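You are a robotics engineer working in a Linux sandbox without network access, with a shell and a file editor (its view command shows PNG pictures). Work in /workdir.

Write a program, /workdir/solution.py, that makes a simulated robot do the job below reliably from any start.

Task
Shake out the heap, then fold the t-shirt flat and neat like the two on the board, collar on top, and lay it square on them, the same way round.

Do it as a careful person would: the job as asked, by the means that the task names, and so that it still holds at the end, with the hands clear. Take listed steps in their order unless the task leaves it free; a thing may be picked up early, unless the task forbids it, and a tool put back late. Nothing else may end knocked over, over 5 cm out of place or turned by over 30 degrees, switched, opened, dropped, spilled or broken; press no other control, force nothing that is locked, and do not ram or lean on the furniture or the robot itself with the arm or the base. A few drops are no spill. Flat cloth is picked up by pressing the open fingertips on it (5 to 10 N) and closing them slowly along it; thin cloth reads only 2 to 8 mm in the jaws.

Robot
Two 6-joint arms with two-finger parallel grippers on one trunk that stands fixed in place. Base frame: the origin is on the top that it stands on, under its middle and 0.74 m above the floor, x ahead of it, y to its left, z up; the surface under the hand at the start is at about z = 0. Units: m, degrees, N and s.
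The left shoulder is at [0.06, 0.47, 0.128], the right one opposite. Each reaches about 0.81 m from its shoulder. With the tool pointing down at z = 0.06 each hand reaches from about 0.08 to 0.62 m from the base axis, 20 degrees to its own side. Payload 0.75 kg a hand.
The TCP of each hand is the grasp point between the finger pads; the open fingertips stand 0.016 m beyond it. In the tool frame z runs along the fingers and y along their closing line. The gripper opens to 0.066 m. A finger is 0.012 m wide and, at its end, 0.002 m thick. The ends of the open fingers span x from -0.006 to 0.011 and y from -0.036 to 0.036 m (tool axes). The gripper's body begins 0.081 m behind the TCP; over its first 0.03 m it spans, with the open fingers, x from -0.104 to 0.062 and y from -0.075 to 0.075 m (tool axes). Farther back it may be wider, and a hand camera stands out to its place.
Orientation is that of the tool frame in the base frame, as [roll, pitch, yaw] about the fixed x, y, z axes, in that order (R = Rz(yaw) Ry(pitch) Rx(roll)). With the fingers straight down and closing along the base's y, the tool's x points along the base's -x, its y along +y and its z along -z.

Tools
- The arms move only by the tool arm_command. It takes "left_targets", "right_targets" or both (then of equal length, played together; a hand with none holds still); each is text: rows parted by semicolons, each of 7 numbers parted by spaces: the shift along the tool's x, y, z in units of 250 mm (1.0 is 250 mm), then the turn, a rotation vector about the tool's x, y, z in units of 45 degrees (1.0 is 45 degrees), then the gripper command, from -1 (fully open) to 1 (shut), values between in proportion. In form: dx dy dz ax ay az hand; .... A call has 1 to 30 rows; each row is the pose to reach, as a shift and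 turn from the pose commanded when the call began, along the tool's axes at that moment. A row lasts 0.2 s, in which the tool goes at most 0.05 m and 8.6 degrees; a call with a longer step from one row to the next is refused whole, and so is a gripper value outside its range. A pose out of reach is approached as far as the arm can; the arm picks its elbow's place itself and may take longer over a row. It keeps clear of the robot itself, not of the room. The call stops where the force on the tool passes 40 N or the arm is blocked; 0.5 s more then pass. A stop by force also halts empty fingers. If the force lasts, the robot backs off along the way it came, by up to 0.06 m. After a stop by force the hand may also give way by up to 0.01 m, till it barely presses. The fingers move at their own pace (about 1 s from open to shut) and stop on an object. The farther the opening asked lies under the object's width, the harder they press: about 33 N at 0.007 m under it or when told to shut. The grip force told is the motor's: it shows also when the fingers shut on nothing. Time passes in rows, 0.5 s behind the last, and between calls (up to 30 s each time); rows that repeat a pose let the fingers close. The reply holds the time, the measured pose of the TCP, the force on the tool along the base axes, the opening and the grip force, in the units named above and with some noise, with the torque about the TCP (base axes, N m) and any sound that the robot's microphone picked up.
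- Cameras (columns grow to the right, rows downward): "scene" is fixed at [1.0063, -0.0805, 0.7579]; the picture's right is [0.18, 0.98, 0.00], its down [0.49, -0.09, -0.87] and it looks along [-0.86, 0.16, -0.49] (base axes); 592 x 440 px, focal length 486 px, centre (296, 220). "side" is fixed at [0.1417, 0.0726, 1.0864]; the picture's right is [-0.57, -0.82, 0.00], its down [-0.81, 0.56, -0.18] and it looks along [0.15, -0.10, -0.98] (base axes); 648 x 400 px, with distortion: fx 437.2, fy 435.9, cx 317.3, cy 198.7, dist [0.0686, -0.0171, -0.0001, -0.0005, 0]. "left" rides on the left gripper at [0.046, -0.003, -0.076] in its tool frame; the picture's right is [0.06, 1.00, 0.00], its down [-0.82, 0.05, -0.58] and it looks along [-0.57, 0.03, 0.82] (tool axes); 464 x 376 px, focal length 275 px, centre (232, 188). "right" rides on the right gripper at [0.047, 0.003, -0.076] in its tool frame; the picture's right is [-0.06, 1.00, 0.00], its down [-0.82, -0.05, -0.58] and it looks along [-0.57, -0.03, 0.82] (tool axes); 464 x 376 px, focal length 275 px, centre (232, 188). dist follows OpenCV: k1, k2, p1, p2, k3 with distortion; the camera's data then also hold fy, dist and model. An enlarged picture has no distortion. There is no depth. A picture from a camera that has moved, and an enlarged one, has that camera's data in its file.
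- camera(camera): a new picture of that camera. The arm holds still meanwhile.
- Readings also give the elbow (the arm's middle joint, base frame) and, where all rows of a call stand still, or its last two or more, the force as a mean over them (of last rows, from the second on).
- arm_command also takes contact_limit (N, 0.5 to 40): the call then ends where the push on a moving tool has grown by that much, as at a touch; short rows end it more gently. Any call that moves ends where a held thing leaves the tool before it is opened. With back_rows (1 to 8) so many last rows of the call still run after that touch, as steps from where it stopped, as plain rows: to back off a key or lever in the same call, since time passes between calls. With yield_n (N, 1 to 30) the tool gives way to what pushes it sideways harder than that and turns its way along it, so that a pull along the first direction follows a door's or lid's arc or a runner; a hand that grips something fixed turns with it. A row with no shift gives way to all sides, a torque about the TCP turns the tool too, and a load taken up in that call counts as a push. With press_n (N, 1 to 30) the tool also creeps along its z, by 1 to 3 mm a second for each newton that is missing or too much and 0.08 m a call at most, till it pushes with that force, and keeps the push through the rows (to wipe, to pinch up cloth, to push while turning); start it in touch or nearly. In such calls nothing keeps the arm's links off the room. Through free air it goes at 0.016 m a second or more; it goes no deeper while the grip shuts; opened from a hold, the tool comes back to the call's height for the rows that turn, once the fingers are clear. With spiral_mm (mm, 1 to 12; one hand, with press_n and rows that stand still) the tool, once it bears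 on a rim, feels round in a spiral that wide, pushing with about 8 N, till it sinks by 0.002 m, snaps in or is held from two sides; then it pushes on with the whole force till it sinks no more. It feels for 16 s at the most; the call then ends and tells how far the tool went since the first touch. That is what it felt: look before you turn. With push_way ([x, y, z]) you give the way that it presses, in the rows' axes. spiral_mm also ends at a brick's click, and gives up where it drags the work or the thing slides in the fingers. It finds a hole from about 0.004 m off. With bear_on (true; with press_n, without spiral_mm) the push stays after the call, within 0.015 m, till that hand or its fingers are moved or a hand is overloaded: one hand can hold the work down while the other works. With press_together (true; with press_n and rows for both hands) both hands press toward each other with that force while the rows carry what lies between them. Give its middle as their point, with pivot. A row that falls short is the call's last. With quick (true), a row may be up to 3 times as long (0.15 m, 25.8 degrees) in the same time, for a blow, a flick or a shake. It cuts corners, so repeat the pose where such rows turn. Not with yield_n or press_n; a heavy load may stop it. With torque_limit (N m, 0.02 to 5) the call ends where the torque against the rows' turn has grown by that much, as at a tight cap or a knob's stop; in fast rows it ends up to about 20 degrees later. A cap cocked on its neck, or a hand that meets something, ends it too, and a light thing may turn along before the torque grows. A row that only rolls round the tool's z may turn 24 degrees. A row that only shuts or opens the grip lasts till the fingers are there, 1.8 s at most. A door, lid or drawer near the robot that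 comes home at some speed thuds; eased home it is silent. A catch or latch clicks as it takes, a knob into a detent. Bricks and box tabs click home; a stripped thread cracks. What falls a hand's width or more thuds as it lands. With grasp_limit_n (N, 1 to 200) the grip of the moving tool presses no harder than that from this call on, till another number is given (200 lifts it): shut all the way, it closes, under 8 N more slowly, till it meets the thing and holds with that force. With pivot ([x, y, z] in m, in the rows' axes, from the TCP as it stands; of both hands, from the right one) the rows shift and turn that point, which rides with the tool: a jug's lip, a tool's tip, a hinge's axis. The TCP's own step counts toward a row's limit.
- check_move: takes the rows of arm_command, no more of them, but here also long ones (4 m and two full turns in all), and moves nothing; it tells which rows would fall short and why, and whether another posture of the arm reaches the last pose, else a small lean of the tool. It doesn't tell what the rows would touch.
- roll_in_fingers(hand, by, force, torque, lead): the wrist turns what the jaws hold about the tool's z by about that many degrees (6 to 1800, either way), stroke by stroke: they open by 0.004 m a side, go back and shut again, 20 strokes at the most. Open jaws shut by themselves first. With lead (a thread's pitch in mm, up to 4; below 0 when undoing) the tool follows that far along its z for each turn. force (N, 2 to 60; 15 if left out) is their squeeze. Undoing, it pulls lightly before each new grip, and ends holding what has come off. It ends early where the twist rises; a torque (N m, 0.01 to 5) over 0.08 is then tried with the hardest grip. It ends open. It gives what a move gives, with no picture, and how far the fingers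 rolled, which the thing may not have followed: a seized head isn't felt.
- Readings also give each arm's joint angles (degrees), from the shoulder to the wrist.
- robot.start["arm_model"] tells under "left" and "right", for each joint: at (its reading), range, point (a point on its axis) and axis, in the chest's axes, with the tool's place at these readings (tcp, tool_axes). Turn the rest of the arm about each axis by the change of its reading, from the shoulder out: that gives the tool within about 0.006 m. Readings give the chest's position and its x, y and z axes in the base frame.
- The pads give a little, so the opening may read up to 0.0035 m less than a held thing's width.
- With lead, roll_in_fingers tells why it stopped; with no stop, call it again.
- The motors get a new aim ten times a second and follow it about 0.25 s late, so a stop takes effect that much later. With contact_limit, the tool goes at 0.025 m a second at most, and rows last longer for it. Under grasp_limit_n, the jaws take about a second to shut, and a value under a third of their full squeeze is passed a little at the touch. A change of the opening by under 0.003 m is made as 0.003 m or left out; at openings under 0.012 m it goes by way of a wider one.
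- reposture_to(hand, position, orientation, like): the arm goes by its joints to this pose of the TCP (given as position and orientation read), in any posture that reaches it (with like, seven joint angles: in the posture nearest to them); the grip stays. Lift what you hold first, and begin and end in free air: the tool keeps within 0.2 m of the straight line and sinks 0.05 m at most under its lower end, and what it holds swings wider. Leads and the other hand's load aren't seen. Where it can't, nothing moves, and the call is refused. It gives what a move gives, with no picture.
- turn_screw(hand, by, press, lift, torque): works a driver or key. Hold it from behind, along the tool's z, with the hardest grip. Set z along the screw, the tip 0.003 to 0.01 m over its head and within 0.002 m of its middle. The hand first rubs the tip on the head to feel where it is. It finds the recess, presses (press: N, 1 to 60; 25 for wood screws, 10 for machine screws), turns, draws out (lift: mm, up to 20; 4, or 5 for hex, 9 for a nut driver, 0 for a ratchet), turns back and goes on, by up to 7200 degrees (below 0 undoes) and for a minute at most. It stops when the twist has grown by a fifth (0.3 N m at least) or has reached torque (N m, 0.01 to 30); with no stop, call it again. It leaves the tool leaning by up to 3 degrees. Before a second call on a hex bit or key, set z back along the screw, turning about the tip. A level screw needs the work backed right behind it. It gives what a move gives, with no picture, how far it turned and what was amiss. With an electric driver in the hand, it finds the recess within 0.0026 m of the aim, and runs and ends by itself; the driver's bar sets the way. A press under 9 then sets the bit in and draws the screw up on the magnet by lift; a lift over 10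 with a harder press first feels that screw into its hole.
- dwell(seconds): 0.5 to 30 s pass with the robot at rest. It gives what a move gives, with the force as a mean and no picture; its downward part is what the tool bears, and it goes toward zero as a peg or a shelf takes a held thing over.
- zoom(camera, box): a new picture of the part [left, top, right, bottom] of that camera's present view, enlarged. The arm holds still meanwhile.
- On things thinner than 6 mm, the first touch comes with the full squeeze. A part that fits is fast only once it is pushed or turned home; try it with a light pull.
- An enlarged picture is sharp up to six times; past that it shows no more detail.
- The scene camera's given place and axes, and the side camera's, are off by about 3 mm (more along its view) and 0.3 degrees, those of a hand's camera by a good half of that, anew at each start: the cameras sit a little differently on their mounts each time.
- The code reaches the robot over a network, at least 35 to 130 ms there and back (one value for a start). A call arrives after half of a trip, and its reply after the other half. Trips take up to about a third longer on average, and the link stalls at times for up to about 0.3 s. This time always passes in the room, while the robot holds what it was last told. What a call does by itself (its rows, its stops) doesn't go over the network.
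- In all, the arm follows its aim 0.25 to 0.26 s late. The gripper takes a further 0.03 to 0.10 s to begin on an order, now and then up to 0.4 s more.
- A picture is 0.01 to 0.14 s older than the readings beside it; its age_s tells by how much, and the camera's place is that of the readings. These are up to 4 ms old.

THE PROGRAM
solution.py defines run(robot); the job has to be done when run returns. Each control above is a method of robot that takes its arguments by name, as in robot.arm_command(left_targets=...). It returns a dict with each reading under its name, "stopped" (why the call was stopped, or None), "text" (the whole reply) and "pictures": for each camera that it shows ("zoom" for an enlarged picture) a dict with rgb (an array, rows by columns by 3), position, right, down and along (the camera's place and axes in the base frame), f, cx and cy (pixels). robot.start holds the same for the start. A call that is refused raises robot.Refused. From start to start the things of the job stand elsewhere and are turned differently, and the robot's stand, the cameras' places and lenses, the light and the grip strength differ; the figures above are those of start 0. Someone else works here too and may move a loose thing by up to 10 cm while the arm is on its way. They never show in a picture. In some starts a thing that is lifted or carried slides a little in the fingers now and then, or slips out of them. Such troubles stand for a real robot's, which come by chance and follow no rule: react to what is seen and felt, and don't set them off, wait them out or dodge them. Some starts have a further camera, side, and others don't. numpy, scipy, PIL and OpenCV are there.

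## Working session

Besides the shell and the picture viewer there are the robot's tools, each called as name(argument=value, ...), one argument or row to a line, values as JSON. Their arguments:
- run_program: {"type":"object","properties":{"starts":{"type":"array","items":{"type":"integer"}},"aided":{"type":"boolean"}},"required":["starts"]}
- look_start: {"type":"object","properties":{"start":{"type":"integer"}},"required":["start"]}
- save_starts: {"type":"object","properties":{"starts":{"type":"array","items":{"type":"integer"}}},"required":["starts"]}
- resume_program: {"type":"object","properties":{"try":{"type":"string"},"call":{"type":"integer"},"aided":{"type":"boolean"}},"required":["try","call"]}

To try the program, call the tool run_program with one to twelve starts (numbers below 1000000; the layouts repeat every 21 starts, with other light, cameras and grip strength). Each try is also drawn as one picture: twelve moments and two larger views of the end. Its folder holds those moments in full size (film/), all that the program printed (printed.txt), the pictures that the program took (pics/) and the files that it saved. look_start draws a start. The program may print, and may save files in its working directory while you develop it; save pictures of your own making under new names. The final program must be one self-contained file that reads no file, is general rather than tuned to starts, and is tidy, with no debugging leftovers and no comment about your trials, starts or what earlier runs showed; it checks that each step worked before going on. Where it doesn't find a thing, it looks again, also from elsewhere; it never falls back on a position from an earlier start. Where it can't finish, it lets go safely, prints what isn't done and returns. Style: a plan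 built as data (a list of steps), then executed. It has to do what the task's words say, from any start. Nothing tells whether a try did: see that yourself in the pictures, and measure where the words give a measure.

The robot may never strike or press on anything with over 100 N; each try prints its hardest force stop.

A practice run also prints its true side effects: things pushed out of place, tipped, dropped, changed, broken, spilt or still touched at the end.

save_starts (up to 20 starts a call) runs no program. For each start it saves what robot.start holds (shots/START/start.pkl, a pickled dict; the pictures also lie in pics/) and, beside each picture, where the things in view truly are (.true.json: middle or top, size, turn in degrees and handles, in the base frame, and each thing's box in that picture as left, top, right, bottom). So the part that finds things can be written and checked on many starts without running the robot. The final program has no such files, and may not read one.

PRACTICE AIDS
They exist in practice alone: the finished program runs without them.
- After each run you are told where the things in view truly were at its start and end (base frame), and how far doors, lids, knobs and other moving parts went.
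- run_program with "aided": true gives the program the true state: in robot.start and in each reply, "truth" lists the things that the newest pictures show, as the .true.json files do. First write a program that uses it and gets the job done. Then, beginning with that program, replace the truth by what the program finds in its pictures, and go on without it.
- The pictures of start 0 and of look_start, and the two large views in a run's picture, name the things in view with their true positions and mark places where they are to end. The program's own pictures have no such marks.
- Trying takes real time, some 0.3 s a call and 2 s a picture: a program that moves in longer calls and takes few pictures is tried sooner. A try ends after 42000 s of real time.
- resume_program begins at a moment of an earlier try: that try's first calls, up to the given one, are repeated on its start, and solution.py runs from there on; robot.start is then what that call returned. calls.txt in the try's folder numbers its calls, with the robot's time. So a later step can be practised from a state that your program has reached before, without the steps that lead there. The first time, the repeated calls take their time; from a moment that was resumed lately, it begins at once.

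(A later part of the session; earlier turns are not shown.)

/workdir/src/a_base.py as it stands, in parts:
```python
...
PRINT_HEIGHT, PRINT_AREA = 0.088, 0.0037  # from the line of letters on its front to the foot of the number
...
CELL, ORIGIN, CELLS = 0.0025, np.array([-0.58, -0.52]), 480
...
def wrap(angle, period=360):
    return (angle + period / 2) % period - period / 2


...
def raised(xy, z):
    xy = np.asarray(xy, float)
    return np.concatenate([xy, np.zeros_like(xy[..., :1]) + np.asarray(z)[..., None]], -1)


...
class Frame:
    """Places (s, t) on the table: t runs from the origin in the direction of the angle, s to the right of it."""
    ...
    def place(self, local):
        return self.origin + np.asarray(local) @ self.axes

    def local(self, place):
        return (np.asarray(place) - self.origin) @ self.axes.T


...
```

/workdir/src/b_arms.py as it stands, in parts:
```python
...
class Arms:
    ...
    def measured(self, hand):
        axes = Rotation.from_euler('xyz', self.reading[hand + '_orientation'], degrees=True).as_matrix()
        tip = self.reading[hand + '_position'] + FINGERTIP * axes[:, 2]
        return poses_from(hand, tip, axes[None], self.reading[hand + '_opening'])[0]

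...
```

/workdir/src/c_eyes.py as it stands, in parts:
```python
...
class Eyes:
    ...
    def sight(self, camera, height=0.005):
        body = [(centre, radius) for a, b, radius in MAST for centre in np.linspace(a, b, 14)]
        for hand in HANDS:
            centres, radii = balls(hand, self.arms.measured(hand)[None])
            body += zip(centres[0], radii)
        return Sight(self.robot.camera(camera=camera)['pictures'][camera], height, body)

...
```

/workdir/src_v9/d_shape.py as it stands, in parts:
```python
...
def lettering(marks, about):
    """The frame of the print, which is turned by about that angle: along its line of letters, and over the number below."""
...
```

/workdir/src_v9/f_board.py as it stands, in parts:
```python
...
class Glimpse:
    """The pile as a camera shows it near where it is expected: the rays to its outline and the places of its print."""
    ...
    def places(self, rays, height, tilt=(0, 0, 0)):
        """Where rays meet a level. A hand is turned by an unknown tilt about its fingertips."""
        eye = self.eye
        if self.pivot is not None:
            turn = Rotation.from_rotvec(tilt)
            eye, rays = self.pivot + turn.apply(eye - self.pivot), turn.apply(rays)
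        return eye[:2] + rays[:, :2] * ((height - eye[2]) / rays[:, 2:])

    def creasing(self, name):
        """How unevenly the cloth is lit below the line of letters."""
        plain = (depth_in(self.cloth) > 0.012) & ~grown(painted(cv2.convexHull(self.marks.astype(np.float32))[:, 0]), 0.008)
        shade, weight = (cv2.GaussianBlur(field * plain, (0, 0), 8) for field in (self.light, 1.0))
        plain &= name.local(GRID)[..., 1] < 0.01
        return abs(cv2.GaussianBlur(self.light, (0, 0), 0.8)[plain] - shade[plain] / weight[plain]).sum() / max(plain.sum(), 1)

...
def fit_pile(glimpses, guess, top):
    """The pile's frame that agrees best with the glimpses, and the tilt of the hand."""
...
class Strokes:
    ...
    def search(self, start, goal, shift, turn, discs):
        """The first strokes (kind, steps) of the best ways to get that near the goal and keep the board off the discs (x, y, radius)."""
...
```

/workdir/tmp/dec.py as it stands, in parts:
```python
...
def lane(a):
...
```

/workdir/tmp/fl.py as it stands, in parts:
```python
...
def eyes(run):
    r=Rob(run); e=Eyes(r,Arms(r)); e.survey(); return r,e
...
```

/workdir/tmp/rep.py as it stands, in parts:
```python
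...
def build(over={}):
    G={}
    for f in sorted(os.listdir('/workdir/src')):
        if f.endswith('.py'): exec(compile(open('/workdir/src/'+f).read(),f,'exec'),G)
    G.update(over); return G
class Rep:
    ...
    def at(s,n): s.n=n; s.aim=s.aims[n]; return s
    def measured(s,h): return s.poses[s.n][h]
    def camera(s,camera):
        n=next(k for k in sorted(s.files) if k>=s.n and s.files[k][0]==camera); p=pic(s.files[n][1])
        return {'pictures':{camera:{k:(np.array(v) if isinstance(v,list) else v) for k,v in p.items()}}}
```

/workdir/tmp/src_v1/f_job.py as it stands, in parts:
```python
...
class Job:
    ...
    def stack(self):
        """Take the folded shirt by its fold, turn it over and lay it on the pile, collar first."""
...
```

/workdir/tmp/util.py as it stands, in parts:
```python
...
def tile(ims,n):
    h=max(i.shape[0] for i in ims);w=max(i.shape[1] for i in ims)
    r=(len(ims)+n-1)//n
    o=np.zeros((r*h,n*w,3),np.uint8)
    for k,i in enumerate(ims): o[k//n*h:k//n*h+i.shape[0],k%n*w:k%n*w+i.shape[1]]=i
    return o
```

```bash
cd /workdir; cat tmp/jd.py tmp/rep.py tmp/sh.py; grep -h "BEFORE\|JUDGE" runs/027_start*/log.txt | cut -c1-260
```

```text
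from rep import *
G=build(); globals().update({k:G[k] for k in G if k[0]!='_' and k not in ('np','cv2','project')})
ims=[]
for a in sys.argv[1:]:
    r,s,n=a.split(':'); n=int(n); run=f'{r}_start{s}'; R=Rep(G,run); R.at(n)
    pile=None
    for l in open(f'/workdir/runs/{run}/log.txt'):
        m=re.search(r'PILE n=(\d+) (\[.*?\]) (\S+)',l)
        if m and int(m[1])<=n: pile=Frame(eval(m[2]),float(m[3]))
    R.eyes.pile=pile; B=Board.__new__(Board); B.eyes=R.eyes; B.top=PILE_TOP+THICKNESS
    gl=[]
    def gf(there,e,m): gl.append(Glimpse(R.eyes.sight('left',B.top-.005),R.eyes.tint,e,m,R.measured('left')[:3])); return gl[-1]
    B.glimpse_from=gf
    try: o=B.judge(); t=f'{o[0]/PRINT_AREA:.2f} {(o[1]*1000).round()} {o[2]:.0f} size {(o[3]*1000).round()} crease {o[4]:.3f}'
    except Trouble as e: t=str(e)
    print(a,t); im=R.camera('left')['pictures']['left']['rgb'][...,::-1].copy(); im=cv2.resize(im,None,fx=.7,fy=.7); cv2.putText(im,a,(4,14),0,.5,(0,255,255),1); ims.append(im)
while len(ims)%4: ims.append(ims[0]*0)
cv2.imwrite('o.png',np.vstack([np.hstack(ims[i:i+4]) for i in range(0,len(ims),4)]))
"""offline replay of saved pictures through src/: Rep(run).at(n) then use .eyes"""
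from v import *
cv2.setNumThreads(1)
def build(over={}):
    G={}
    for f in sorted(os.listdir('/workdir/src')):
        if f.endswith('.py'): exec(compile(open('/workdir/src/'+f).read(),f,'exec'),G)
    G.update(over); return G
class Rep:
    def __init__(s,G,run,survey=True):
        s.G,s.run=G,run; s.poses={}; s.aims={}; s.truth={}; cur={h:G['PARK'][h].copy() for h in G['HANDS']}; aim=dict(cur); n=0; s.where={}
        for l in open(f'/workdir/runs/{run}/log.txt'):
            m=re.match(r'\[(\d+) t=([\d.]+) .*?\] (\S+) (\S*)',l)
            if m: n=int(m[1]); s.poses[n]=cur=dict(cur); s.aims[n]=aim=dict(aim); s.where[n]=m[4]
            if 'TRUTH' in l: s.truth[n]=json.loads(l.split('TRUTH')[1])
            m=re.match(r'\s+([lr]) aim=(\[.*?\]) (\[.*?\]) got=(\[.*?\]) (\[.*?\])',l)
            if m: h='left' if m[1]=='l' else 'right'; cur[h]=np.array(eval(m[4])+eval(m[5])+[0]); aim[h]=np.array(eval(m[2])+eval(m[3])+[0])
        if os.path.exists(f'/workdir/runs/{run}/my002_side.png'): s.files={c[0]:(c[1],c[4]) for c in calls(run)}
        else:
            import rv; s.files={c[0]:(c[1],c[4]) for c in rv.calls(run)}
        s.start={'pictures':{'side':0,'scene':0}}; s.room=[]; s.eyes=G['Eyes'](s,s)
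        if survey: s.at(min(s.files)); s.eyes.survey()
    def at(s,n): s.n=n; s.aim=s.aims[n]; return s
    def measured(s,h): return s.poses[s.n][h]
    def camera(s,camera):
        n=next(k for k in sorted(s.files) if k>=s.n and s.files[k][0]==camera); p=pic(s.files[n][1])
        return {'pictures':{camera:{k:(np.array(v) if isinstance(v,list) else v) for k,v in p.items()}}}
"""sh.py RUN lanes: lookout light in the print's frame, contrast raised"""
from rep import *
from zl import blocks
G=build(); globals().update({k:G[k] for k in G if k[0]!='_' and k not in ('np','cv2','project')})
ims=[]; px=270
for s in sys.argv[2:]:
    run=f'{sys.argv[1]}_start{s}'; R=Rep(G,run)
    for n in [n for n,b in blocks(run).items() if 'JUDGE' in b]:
        R.at(n)
        for l in open(f'/workdir/runs/{run}/log.txt'):
            m=re.search(r'PILE n=(\d+) (\[.*?\]) (\S+)',l)
            if m and int(m[1])<=n: pile=Frame(eval(m[2]),float(m[3]))
        P=R.camera('left')['pictures']['left']; gl=Glimpse(R.eyes.sight('left',.07),R.eyes.tint,pile,.11,R.measured('left')[:3])
        f,_=fit_pile([gl],pile,.075); c=GRID[gl.cloth].mean(0); F=Frame(c,f.angle)
        a=np.linspace(-.18,.18,px); q=raised(F.place(np.stack(np.meshgrid(a,-a),-1)),.07); u,v=G['project'](P,q)
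        im=cv2.remap(P['rgb'].astype('f4'),(u-.5).astype('f4'),(v-.5).astype('f4'),cv2.INTER_CUBIC); L=np.log(cv2.GaussianBlur(im[...,0],(0,0),1).clip(1)+4)
        L=(128+330*(L-np.median(L[90:180,80:190]))).clip(0,255).astype('u1'); im=np.dstack([L]*3); cv2.putText(im,f'{s}:{n}',(2,12),0,.45,(0,0,255),1); ims.append(im)
cv2.imwrite('o.png',tile(ims,5))
  BEFORE n=144 {'name': 'folded junior t-shirt', 'centre': [0.015, 0.195, 0.04], 'size': [0.215, 0.244, 0.021], 'yaw': -88.0, 'tilt': 0, 'foot_top_z': [0.03, 0.05]} {'name': 'folded junior t-shirt', 'centre': [0.01, 0.197, 0.019], 'size': [0.215, 0.244, 0.021]
  JUDGE n=171 shown=0.93 off=[-0.012, 0.008] turn=5.0 size=[0.239, 0.245] crease=0.052
  BEFORE n=151 {'name': 'folded junior t-shirt', 'centre': [0.021, 0.186, 0.04], 'size': [0.215, 0.244, 0.021], 'yaw': -91.0, 'tilt': 0, 'foot_top_z': [0.03, 0.05]} {'name': 'folded junior t-shirt', 'centre': [0.018, 0.189, 0.019], 'size': [0.215, 0.244, 0.021
  JUDGE n=178 shown=1.07 off=[-0.015, 0.005] turn=0.5 size=[0.22, 0.257] crease=0.018
  BEFORE n=149 {'name': 'folded junior t-shirt', 'centre': [0.01, 0.171, 0.04], 'size': [0.215, 0.244, 0.021], 'yaw': -88.0, 'tilt': 0, 'foot_top_z': [0.03, 0.05]} {'name': 'folded junior t-shirt', 'centre': [0.006, 0.174, 0.019], 'size': [0.215, 0.244, 0.021]
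  JUDGE n=176 shown=0.98 off=[-0.001, -0.002] turn=0.0 size=[0.221, 0.252] crease=0.015
  BEFORE n=121 {'name': 'folded junior t-shirt', 'centre': [0.024, 0.179, 0.04], 'size': [0.215, 0.244, 0.021], 'yaw': -88.0, 'tilt': 0, 'foot_top_z': [0.03, 0.05]} {'name': 'folded junior t-shirt', 'centre': [0.02, 0.181, 0.019], 'size': [0.215, 0.244, 0.021]
  JUDGE n=149 shown=0.99 off=[0.011, -0.016] turn=-5.5 size=[0.221, 0.253] crease=0.017
  BEFORE n=111 {'name': 'folded junior t-shirt', 'centre': [0.01, 0.179, 0.04], 'size': [0.215, 0.244, 0.021], 'yaw': -91.0, 'tilt': 0, 'foot_top_z': [0.03, 0.05]} {'name': 'folded junior t-shirt', 'centre': [0.007, 0.181, 0.019], 'size': [0.215, 0.244, 0.021]
  JUDGE n=139 shown=1.08 off=[-0.01, 0.001] turn=-5.5 size=[0.221, 0.251] crease=0.018
  BEFORE n=221 {'name': 'folded junior t-shirt', 'centre': [0.012, 0.187, 0.04], 'size': [0.215, 0.244, 0.021], 'yaw': -92.0, 'tilt': 0, 'foot_top_z': [0.03, 0.05]} {'name': 'folded junior t-shirt', 'centre': [0.008, 0.19, 0.019], 'size': [0.215, 0.244, 0.021]
  BEFORE n=195 {'name': 'folded junior t-shirt', 'centre': [0.014, 0.182, 0.04], 'size': [0.215, 0.244, 0.021], 'yaw': -93.0, 'tilt': 0, 'foot_top_z': [0.03, 0.05]} {'name': 'folded junior t-shirt', 'centre': [0.011, 0.186, 0.019], 'size': [0.215, 0.244, 0.021
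  JUDGE n=222 shown=1.02 off=[-0.004, 0.001] turn=3.5 size=[0.219, 0.247] crease=0.017
  BEFORE n=165 {'name': 'folded junior t-shirt', 'centre': [0.003, 0.187, 0.04], 'size': [0.215, 0.244, 0.021], 'yaw': -92.0, 'tilt': 0, 'foot_top_z': [0.03, 0.05]} {'name': 'folded junior t-shirt', 'centre': [0.0, 0.188, 0.019], 'size': [0.215, 0.244, 0.021],
  JUDGE n=192 shown=1.01 off=[0.009, 0.028] turn=-0.5 size=[0.214, 0.254] crease=0.028
```

```bash
cd /workdir/tmp; cat fin2.py; python fin2.py 026 105 108 109 111 112 113 115 116 118 119 122 125 2>&1 | cut -c1-250; python fin2.py 027 126 129 131 132 140 144 145 2>&1 | cut -c1-250
```

```text
"""fin2.py RUN lanes: for each judged lay (and the end) the hand-camera portrait in the true pile frame + numbers"""
from res import *
ims=[]; px=int(os.environ.get('PX',230)); N=int(os.environ.get('N',6)); WH=os.environ.get('WH','judge')
for s in sys.argv[2:]:
    run=f'{sys.argv[1]}_start{s}'; C=calls(run); L=open(f'/workdir/runs/{run}/log.txt').read(); n=0; NOW={}
    for l in L.splitlines():
        m=re.match(r'\[(\d+) ',l)
        if m: n=int(m[1])
        if l.startswith('  NOW'): NOW.setdefault(n,[]).append(eval(l[6:]))
    J={int(m[1]):m[2] for m in re.finditer(r'JUDGE n=(\d+) (.*)',L)}
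    if not NOW: continue
    ks=[(min(k for k in NOW if k>j),j) for j in J] if WH=='judge' else [(max(NOW),max(J))]
    for k,j in ks:
        T=NOW[k]; f=sorted([t for t in T if 'folded' in t['name']],key=lambda t:-t['centre'][2]); sh=[t for t in T if 'own_corners' in t]
        if not f or not sh: print(s,k,'no truth'); continue
        o=np.array(f[0]['centre'][:2]); ang=f[0]['yaw']+90; sh=sh[0]
        c=[c for c in C if c[1]=='left' and c[0]<=(j if WH=='judge' else k)][-1]
        im,to,(S,Tt)=inframe(c[4],o,ang,.065,px*3//4,) if 0 else (cv2.resize(pic(c[4])['rgb'][50:350,90:390] if WH=='judge' else pic(c[4])['rgb'][:300,82:382],(px,px)),None,(np.array([np.sin(np.radians(ang)),-np.cos(np.radians(ang))]),np.array([np.cos(np.radians(ang)),np.sin(np.radians(ang))])))
        loc=lambda q:(round((np.array(q[:2])-o)@S*1000),round((np.array(q[:2])-o)@Tt*1000))
        cs=sorted([loc(q) for q in sh['corners']],key=lambda c:(c[1]<0,c[0]))
        print(s,j,*cs,'neck',loc(sh['neck']),'top',sh['top_z'],'hem',*[loc(q)+(round(q[2]*1000),) for q in sh['own_corners'][:2]],'|',J[j].replace('0.','.') if WH=='judge' else '')
        im=im.copy(); cv2.putText(im,f"{s}:{j}",(2,11),0,.45,(0,0,255),1); ims.append(im)
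cv2.imwrite('o.png',tile(ims,N)[...,::-1])
105 155 (-68, 89) (110, 78) (-68, -136) (102, -118) neck (7, 95) top 0.089 hem (69, 64, 52) (78, 78, 52) | shown=1.00 off=[-.0, -.006] turn=5.0 size=[.229, .246] crease=.017
108 125 (-84, 96) (103, 81) (-78, -87) (94, -108) neck (4, 100) top 0.109 hem (-1, 81, 52) (67, 73, 55) | shown=.92 off=[.011, .002] turn=-6.5 size=[.228, .244] crease=.056
108 325 (-63, 103) (98, 88) (-77, -101) (100, -120) neck (-3, 94) top 0.104 hem (-18, 85, 52) (29, 94, 52) | shown=.89 off=[.01, -.002] turn=-5.0 size=[.215, .247] crease=.041
109 162 (-73, 91) (88, 106) (-86, -150) (113, -128) neck (32, 94) top 0.095 hem (50, -26, 55) (-21, -120, 49) | shown=.95 off=[.016, .002] turn=-1.5 size=[.221, .254] crease=.029
111 149 (-106, 93) (73, 112) (-93, -128) (123, -125) neck (-12, 112) top 0.086 hem (-26, 70, 52) (20, 16, 64) | shown=1.04 off=[-.01, .002] turn=5.0 size=[.228, .258] crease=.026
112 181 (-85, 117) (108, 104) (-86, -109) (91, -118) neck (17, 116) top 0.084 hem (40, 86, 52) (54, 100, 52) | shown=1.05 off=[.0, .01] turn=-.5 size=[.221, .245] crease=.019
113 177 (-96, 77) (101, 93) (-99, -99) (99, -135) neck (7, 105) top 0.096 hem (-13, 78, 52) (21, 74, 52) | shown=.87 off=[.006, -.009] turn=-4.0 size=[.219, .265] crease=.018
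115 134 (-114, 83) (103, 78) (-93, -116) (83, -130) neck (17, 97) top 0.084 hem (-41, 87, 52) (58, 58, 54) | shown=1.02 off=[.002, .003] turn=-2.5 size=[.227, .245] crease=.017
116 212 (-65, 133) (56, 126) (-89, -120) (122, -121) neck (-7, 99) top 0.089 hem (3, 55, 52) (69, 77, 56) | shown=1.03 off=[-.007, -.014] turn=.5 size=[.229, .255] crease=.031
118 165 (-97, 110) (92, 108) (-111, -121) (86, -120) neck (-1, 121) top 0.085 hem (-12, 70, 52) (22, 66, 54) | shown=1.05 off=[.003, .004] turn=3.0 size=[.227, .258] crease=.021
119 144 (-117, 58) (91, 75) (-95, -111) (95, -114) neck (-2, 88) top 0.094 hem (-28, 79, 52) (24, 64, 62) | shown=.94 off=[-.008, -.002] turn=-2.5 size=[.239, .249] crease=.019
122 240 (-123, 106) (114, 103) (-101, -97) (84, -110) neck (12, 116) top 0.086 hem (-9, 105, 52) (92, 76, 56) | shown=.97 off=[.006, .017] turn=-2.5 size=[.228, .248] crease=.028
125 160 (-27, 147) (115, 86) (-66, -104) (77, -111) neck (-11, 143) top 0.099 hem (116, 48, 60) (97, 81, 57) | shown=.95 off=[-.019, .014] turn=2.0 size=[.217, .265] crease=.038
126 171 (-62, 134) (122, 108) (-60, -94) (103, -98) neck (-7, 132) top 0.097 hem (94, 92, 55) (122, 108, 54) | shown=.93 off=[-.012, .008] turn=5.0 size=[.239, .245] crease=.052
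129 178 (-101, 118) (110, 94) (-85, -115) (91, -120) neck (2, 117) top 0.082 hem (25, 69, 55) (53, 63, 59) | shown=1.07 off=[-.015, .005] turn=.5 size=[.22, .257] crease=.018
131 176 (-95, 100) (114, 81) (-91, -118) (95, -130) neck (6, 109) top 0.083 hem (3, 67, 55) (61, 90, 52) | shown=.98 off=[-.001, -.002] turn=.0 size=[.221, .252] crease=.015
132 149 (-96, 118) (83, 120) (-100, -117) (109, -131) neck (9, 91) top 0.081 hem (2, 94, 52) (38, 95, 58) | shown=.99 off=[.011, -.016] turn=-5.5 size=[.221, .253] crease=.017
140 139 (-69, 133) (99, 121) (-79, -112) (96, -123) neck (4, 100) top 0.085 hem (7, 85, 52) (52, 101, 52) | shown=1.08 off=[-.01, .001] turn=-5.5 size=[.221, .251] crease=.018
144 222 (-74, 124) (105, 104) (-91, -112) (94, -125) neck (-2, 106) top 0.083 hem (-1, 94, 52) (26, 80, 52) | shown=1.02 off=[-.004, .001] turn=3.5 size=[.219, .247] crease=.017
145 192 (-94, 130) (109, 122) (-71, -108) (86, -121) neck (37, 128) top 0.096 hem (-24, 91, 56) (32, 47, 66) | shown=1.01 off=[.009, .028] turn=-.5 size=[.214, .254] crease=.028
```

```bash
cd /workdir/tmp; cat > ba.py <<'E'
"""ba.py RUN lanes: lookout before / after in the old pile's frame"""
from rep import *
from zl import blocks
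G=build(); globals().update({k:G[k] for k in G if k[0]!='_' and k not in ('np','cv2','project')})
ims=[]; px=250
for s in sys.argv[2:]:
    run=f'{sys.argv[1]}_start{s}'; R=Rep(G,run); L=open(f'/workdir/runs/{run}/log.txt').read()
    nb=int(re.search(r'BEFORE n=(\d+)',L)[1]); na=int(re.search(r'JUDGE n=(\d+)',L)[1])
    for m in re.finditer(r'PILE n=(\d+) (\[.*?\]) (\S+)',L):
        if int(m[1])<=nb: pile=Frame(eval(m[2]),float(m[3]))
    R.at(nb); P0=R.camera('left')['pictures']['left']; g0=Glimpse(R.eyes.sight('left',.045),R.eyes.tint,pile,.11,R.measured('left')[:3])
    f0,t0=fit_pile([g0],pile,.05)
    R.at(na); P1=R.camera('left')['pictures']['left']; g1=Glimpse(R.eyes.sight('left',.07),R.eyes.tint,pile,.11,R.measured('left')[:3])
    f1,t1=fit_pile([g1],pile,.075)
    print(s,'f0',f0.origin.round(3),round(f0.angle,1),np.degrees(t0).round(1),'f1',f1.origin.round(3),round(f1.angle,1),np.degrees(t1).round(1),'cam',(P1['position']-P0['position']).round(4),np.degrees(P1['along']-P0['along']).round(2),P0['position'].round(3))
    for P,g,h in ((P0,g0,.05),(P1,g1,.072)):
        a=np.linspace(-.18,.18,px); q=raised(f0.place(np.stack(np.meshgrid(a,-a),-1)),h)
        q=g.pivot+Rotation.from_rotvec(t0).inv().apply((q-g.pivot).reshape(-1,3)).reshape(q.shape); u,v=G['project'](P,q)
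        im=cv2.remap(P['rgb'],(u-.5).astype('f4'),(v-.5).astype('f4'),cv2.INTER_CUBIC)[...,::-1].copy()
        k=px/.36; cv2.rectangle(im,(int(px/2-.1075*k),int(px/2-.122*k)),(int(px/2+.1075*k),int(px/2+.122*k)),(0,255,0),1)
        cv2.putText(im,f'{s}',(2,12),0,.45,(0,0,255),1); ims.append(im)
cv2.imwrite('o.png',tile(ims,6))
E
python ba.py 027 126 129 131 132 140 144 145
```

```text
126 f0 [-0.007  0.161] 7.4 [-7.6  0.4  0. ] f1 [-0.05   0.168] 6.3 [-5.6  8.3 -0. ] cam [0.0005 0.0098 0.0083] [-1.33 -1.21 -0.09] [-0.094  0.186  0.486]
129 f0 [0.001 0.175] -5.1 [-1.6  2.  -0. ] f1 [-0.019  0.137] -4.3 [-7.3  4.9  0. ] cam [-0.0027 -0.0004  0.0036] [ 0.07  0.25 -0.02] [-0.09   0.191  0.49 ]
131 f0 [-0.003  0.141] 3.3 [-5.9  0.2  0. ] f1 [-0.024  0.159] 1.7 [-3.6  2.3  0. ] cam [-0.0007  0.0032  0.0073] [-1.31 -0.53 -0.15] [-0.094  0.189  0.491]
132 f0 [0.043 0.143] 1.0 [-6.7  1.2  0. ] f1 [0.026 0.185] 0.7 [-0.7  2.8  0. ] cam [0.0028 0.0094 0.009 ] [-1.32 -1.16 -0.08] [-0.095  0.186  0.486]
140 f0 [0.008 0.165] -1.8 [-3.8  1.7  0. ] f1 [-0.     0.173] -0.3 [-0.9  2.4 -0. ] cam [ 0.0028 -0.0003  0.004 ] [-0.18 -0.4   0.02] [-0.096  0.191  0.488]
144 f0 [0.01  0.148] -2.6 [-6.9  0.6  0. ] f1 [0.    0.156] -4.8 [-4.5  1.   0. ] cam [-0.0016  0.0081  0.0076] [-1.35 -1.12 -0.09] [-0.091  0.187  0.486]
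145 f0 [-0.051  0.161] -0.1 [-3.7  3.2  0. ] f1 [-0.049  0.172] -1.8 [-1.   3.1 -0. ] cam [0.0047 0.0012 0.0019] [-0.23  0.27 -0.07] [-0.098  0.194  0.49 ]
```

View /workdir/tmp/o.png

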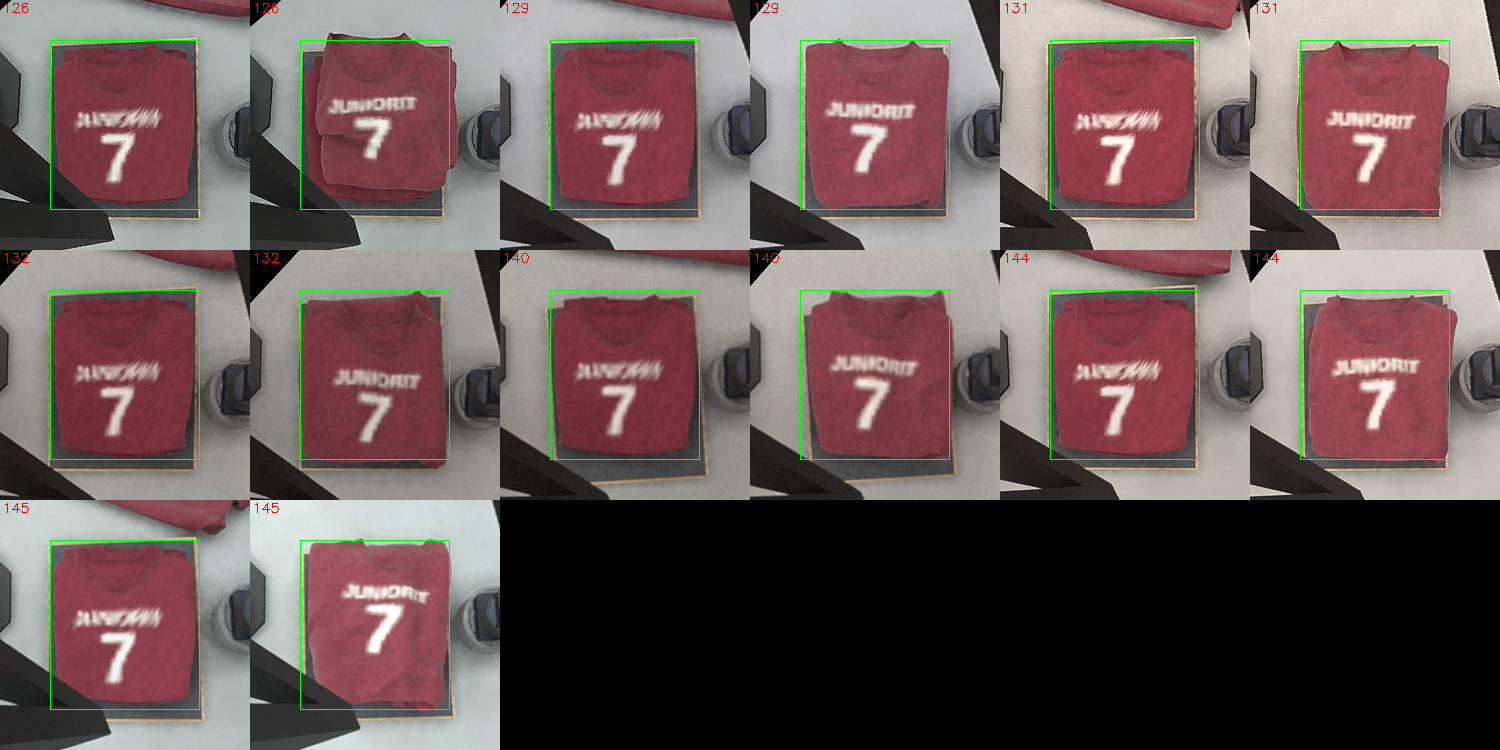

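```bash
cd /workdir/tmp; cat > ft.py <<'E'
"""ft.py RUN:lane..: print features at each JUDGE, and before/after"""
from rep import *
G=build(); globals().update({k:G[k] for k in G if k[0]!='_' and k not in ('np','cv2','project')})
def feats(g,h,ang):
    m=g.places(raised(g.marks,h-.005)-g.eye,h); name=lettering(m,ang); s,t=name.local(m).T
    line=t>-.016; num=~line
    w=np.ptp(np.percentile(s[line],(1,99))); H=-np.percentile(t,1)
    bow=np.polyfit(s[line],t[line],2)[0]*.06**2
    foot=s[t<-H+.015].mean(); nw=np.ptp(np.percentile(s[num],(2,98)))
    return name,dict(w=w,H=H,std=t[line].std(),bow=bow,mid=np.percentile(s[line],(1,99)).mean(),foot=foot,nw=nw)
for a in sys.argv[1:]:
    r,s=a.split(':'); run=f'{r}_start{s}'; R=Rep(G,run); L=open(f'/workdir/runs/{run}/log.txt').read()
    for J in re.finditer(r'JUDGE n=(\d+) (.*)',L):
        na=int(J[1])
        for m in re.finditer(r'PILE n=(\d+) (\[.*?\]) (\S+)',L):
            if int(m[1])<=na: pile=Frame(eval(m[2]),float(m[3]))
        top=re.search(r"NOW.*own_corners.*",L[J.end():]); tz=eval(top[0][4:])['top_z'] if top else 0
        R.at(na); g1=Glimpse(R.eyes.sight('left',.07),R.eyes.tint,pile,.11,R.measured('left')[:3])
        n1,f=feats(g1,.075,pile.angle)
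        o=f'{s}:{na} top={tz:.3f} area={len(g1.marks)*CELL**2/PRINT_AREA:.2f} cr={g1.creasing(n1)*1000:.0f} '+' '.join(f'{k}={v*1000:.{int(k in ("std","bow"))}f}' for k,v in f.items())
        B=[int(x) for x in re.findall(r'BEFORE n=(\d+)',L) if int(x)<na]
        if B:
            R.at(B[-1]); g0=Glimpse(R.eyes.sight('left',.045),R.eyes.tint,pile,.11,R.measured('left')[:3]); n0,f=feats(g0,.05,pile.angle)
            F=Frame(n0.origin,pile.angle); e0=np.percentile(F.local(g0.places(g0.rays,.04)),(1,99),0); e1=np.percentile(F.local(g1.places(g1.rays,.062)),(1,99),0)
            o+=f' || old area={len(g0.marks)*CELL**2/PRINT_AREA:.2f} cr={g0.creasing(n0)*1000:.0f} w={f["w"]*1000:.0f} H={f["H"]*1000:.0f} a={wrap(n0.angle-pile.angle):.1f} ext={(e0*1000).round().astype(int).T.ravel()} | off={(F.local(n1.origin)*1000).round()} turn={wrap(n1.angle-n0.angle):.1f} d={((e1-e0)*1000).round().astype(int).T.ravel()}'
        print(o)
E
python ft.py 026:{105,108,109,111,112,113,115,116,118,119,122,125} 027:{126,129,131,132,140,144,145}
```

```text
105:155 top=0.089 area=1.00 cr=17 w=114 H=88 std=5.1 bow=-2.0 mid=0 foot=-9 nw=42
108:125 top=0.109 area=0.92 cr=56 w=112 H=77 std=4.7 bow=-4.0 mid=-5 foot=-14 nw=44
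108:325 top=0.104 area=0.89 cr=40 w=105 H=82 std=5.3 bow=3.6 mid=-2 foot=-14 nw=43
109:162 top=0.095 area=0.95 cr=29 w=113 H=85 std=5.3 bow=6.4 mid=-1 foot=-9 nw=42
111:149 top=0.086 area=1.04 cr=26 w=115 H=87 std=5.4 bow=-0.1 mid=4 foot=-13 nw=42
112:181 top=0.084 area=1.05 cr=19 w=116 H=91 std=5.2 bow=-3.2 mid=2 foot=-10 nw=42
113:177 top=0.096 area=0.87 cr=18 w=112 H=81 std=6.4 bow=6.1 mid=-1 foot=-12 nw=42
115:134 top=0.084 area=1.02 cr=17 w=114 H=91 std=5.3 bow=-2.1 mid=2 foot=-11 nw=41
116:212 top=0.089 area=1.03 cr=31 w=116 H=88 std=4.8 bow=-0.3 mid=-0 foot=-8 nw=43
118:165 top=0.085 area=1.05 cr=21 w=113 H=92 std=5.5 bow=-1.3 mid=-1 foot=-12 nw=42
119:144 top=0.094 area=0.94 cr=19 w=114 H=86 std=4.9 bow=2.7 mid=2 foot=-8 nw=40
122:240 top=0.086 area=0.97 cr=28 w=111 H=87 std=5.0 bow=-1.6 mid=-1 foot=-8 nw=41
125:160 top=0.099 area=0.95 cr=38 w=106 H=83 std=5.2 bow=2.3 mid=4 foot=-2 nw=43
126:171 top=0.097 area=0.93 cr=52 w=116 H=76 std=4.6 bow=-0.6 mid=0 foot=-3 nw=44 || old area=0.89 cr=13 w=113 H=90 a=6.5 ext=[-106  113 -125  115] | off=[ 5. 20.] turn=3.0 d=[ 4 23  2 12]
129:178 top=0.082 area=1.07 cr=18 w=118 H=88 std=5.3 bow=0.9 mid=2 foot=-9 nw=45 || old area=0.97 cr=12 w=115 H=91 a=-3.5 ext=[ -96  117 -127  115] | off=[ 3. 13.] turn=-2.0 d=[  4   7 -10   9]
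131:176 top=0.083 area=0.98 cr=15 w=111 H=88 std=5.2 bow=-0.4 mid=-1 foot=-6 nw=40 || old area=0.92 cr=13 w=112 H=89 a=4.0 ext=[-102  111 -122  112] | off=[6. 1.] turn=-3.0 d=[ -2   1 -13   1]
132:149 top=0.081 area=0.99 cr=17 w=111 H=91 std=5.3 bow=-0.4 mid=-1 foot=-6 nw=40 || old area=0.92 cr=15 w=112 H=90 a=1.5 ext=[ -99  112 -123  117] | off=[ 16. -11.] turn=-6.0 d=[ -3   4 -12   0]
140:139 top=0.085 area=1.08 cr=18 w=114 H=93 std=5.5 bow=-4.6 mid=0 foot=-6 nw=43 || old area=0.95 cr=14 w=116 H=92 a=1.0 ext=[-100  115 -125  113] | off=[9. 8.] turn=-5.0 d=[ 8 10 -4  7]
144:222 top=0.083 area=1.02 cr=17 w=111 H=89 std=5.3 bow=-3.2 mid=-4 foot=-6 nw=43 || old area=0.95 cr=12 w=114 H=90 a=1.5 ext=[-100  112 -123  113] | off=[16.  6.] turn=0.0 d=[12 13 -9 -1]
145:192 top=0.096 area=1.01 cr=28 w=111 H=86 std=5.0 bow=-4.0 mid=0 foot=-13 nw=45 || old area=0.98 cr=13 w=116 H=92 a=4.0 ext=[-100  117 -126  113] | off=[26. 36.] turn=-4.0 d=[10  4 -7  4]
```

```bash
cd /workdir/tmp; python sh.py 026 105 108 109 111 112 113 115 116 118 119 122 125; cp o.png o1.png; python sh.py 027 126 129 131 132 140 144 145; python -c "
import cv2,numpy as np
a,b=cv2.imread('o1.png'),cv2.imread('o.png'); a[540:,810:]=b[:270,:540]; r=np.hstack([b[:270,540:],b[270:,:540]]); cv2.imwrite('o.png',np.vstack([a,r]))"
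```

```text
(no output)
```

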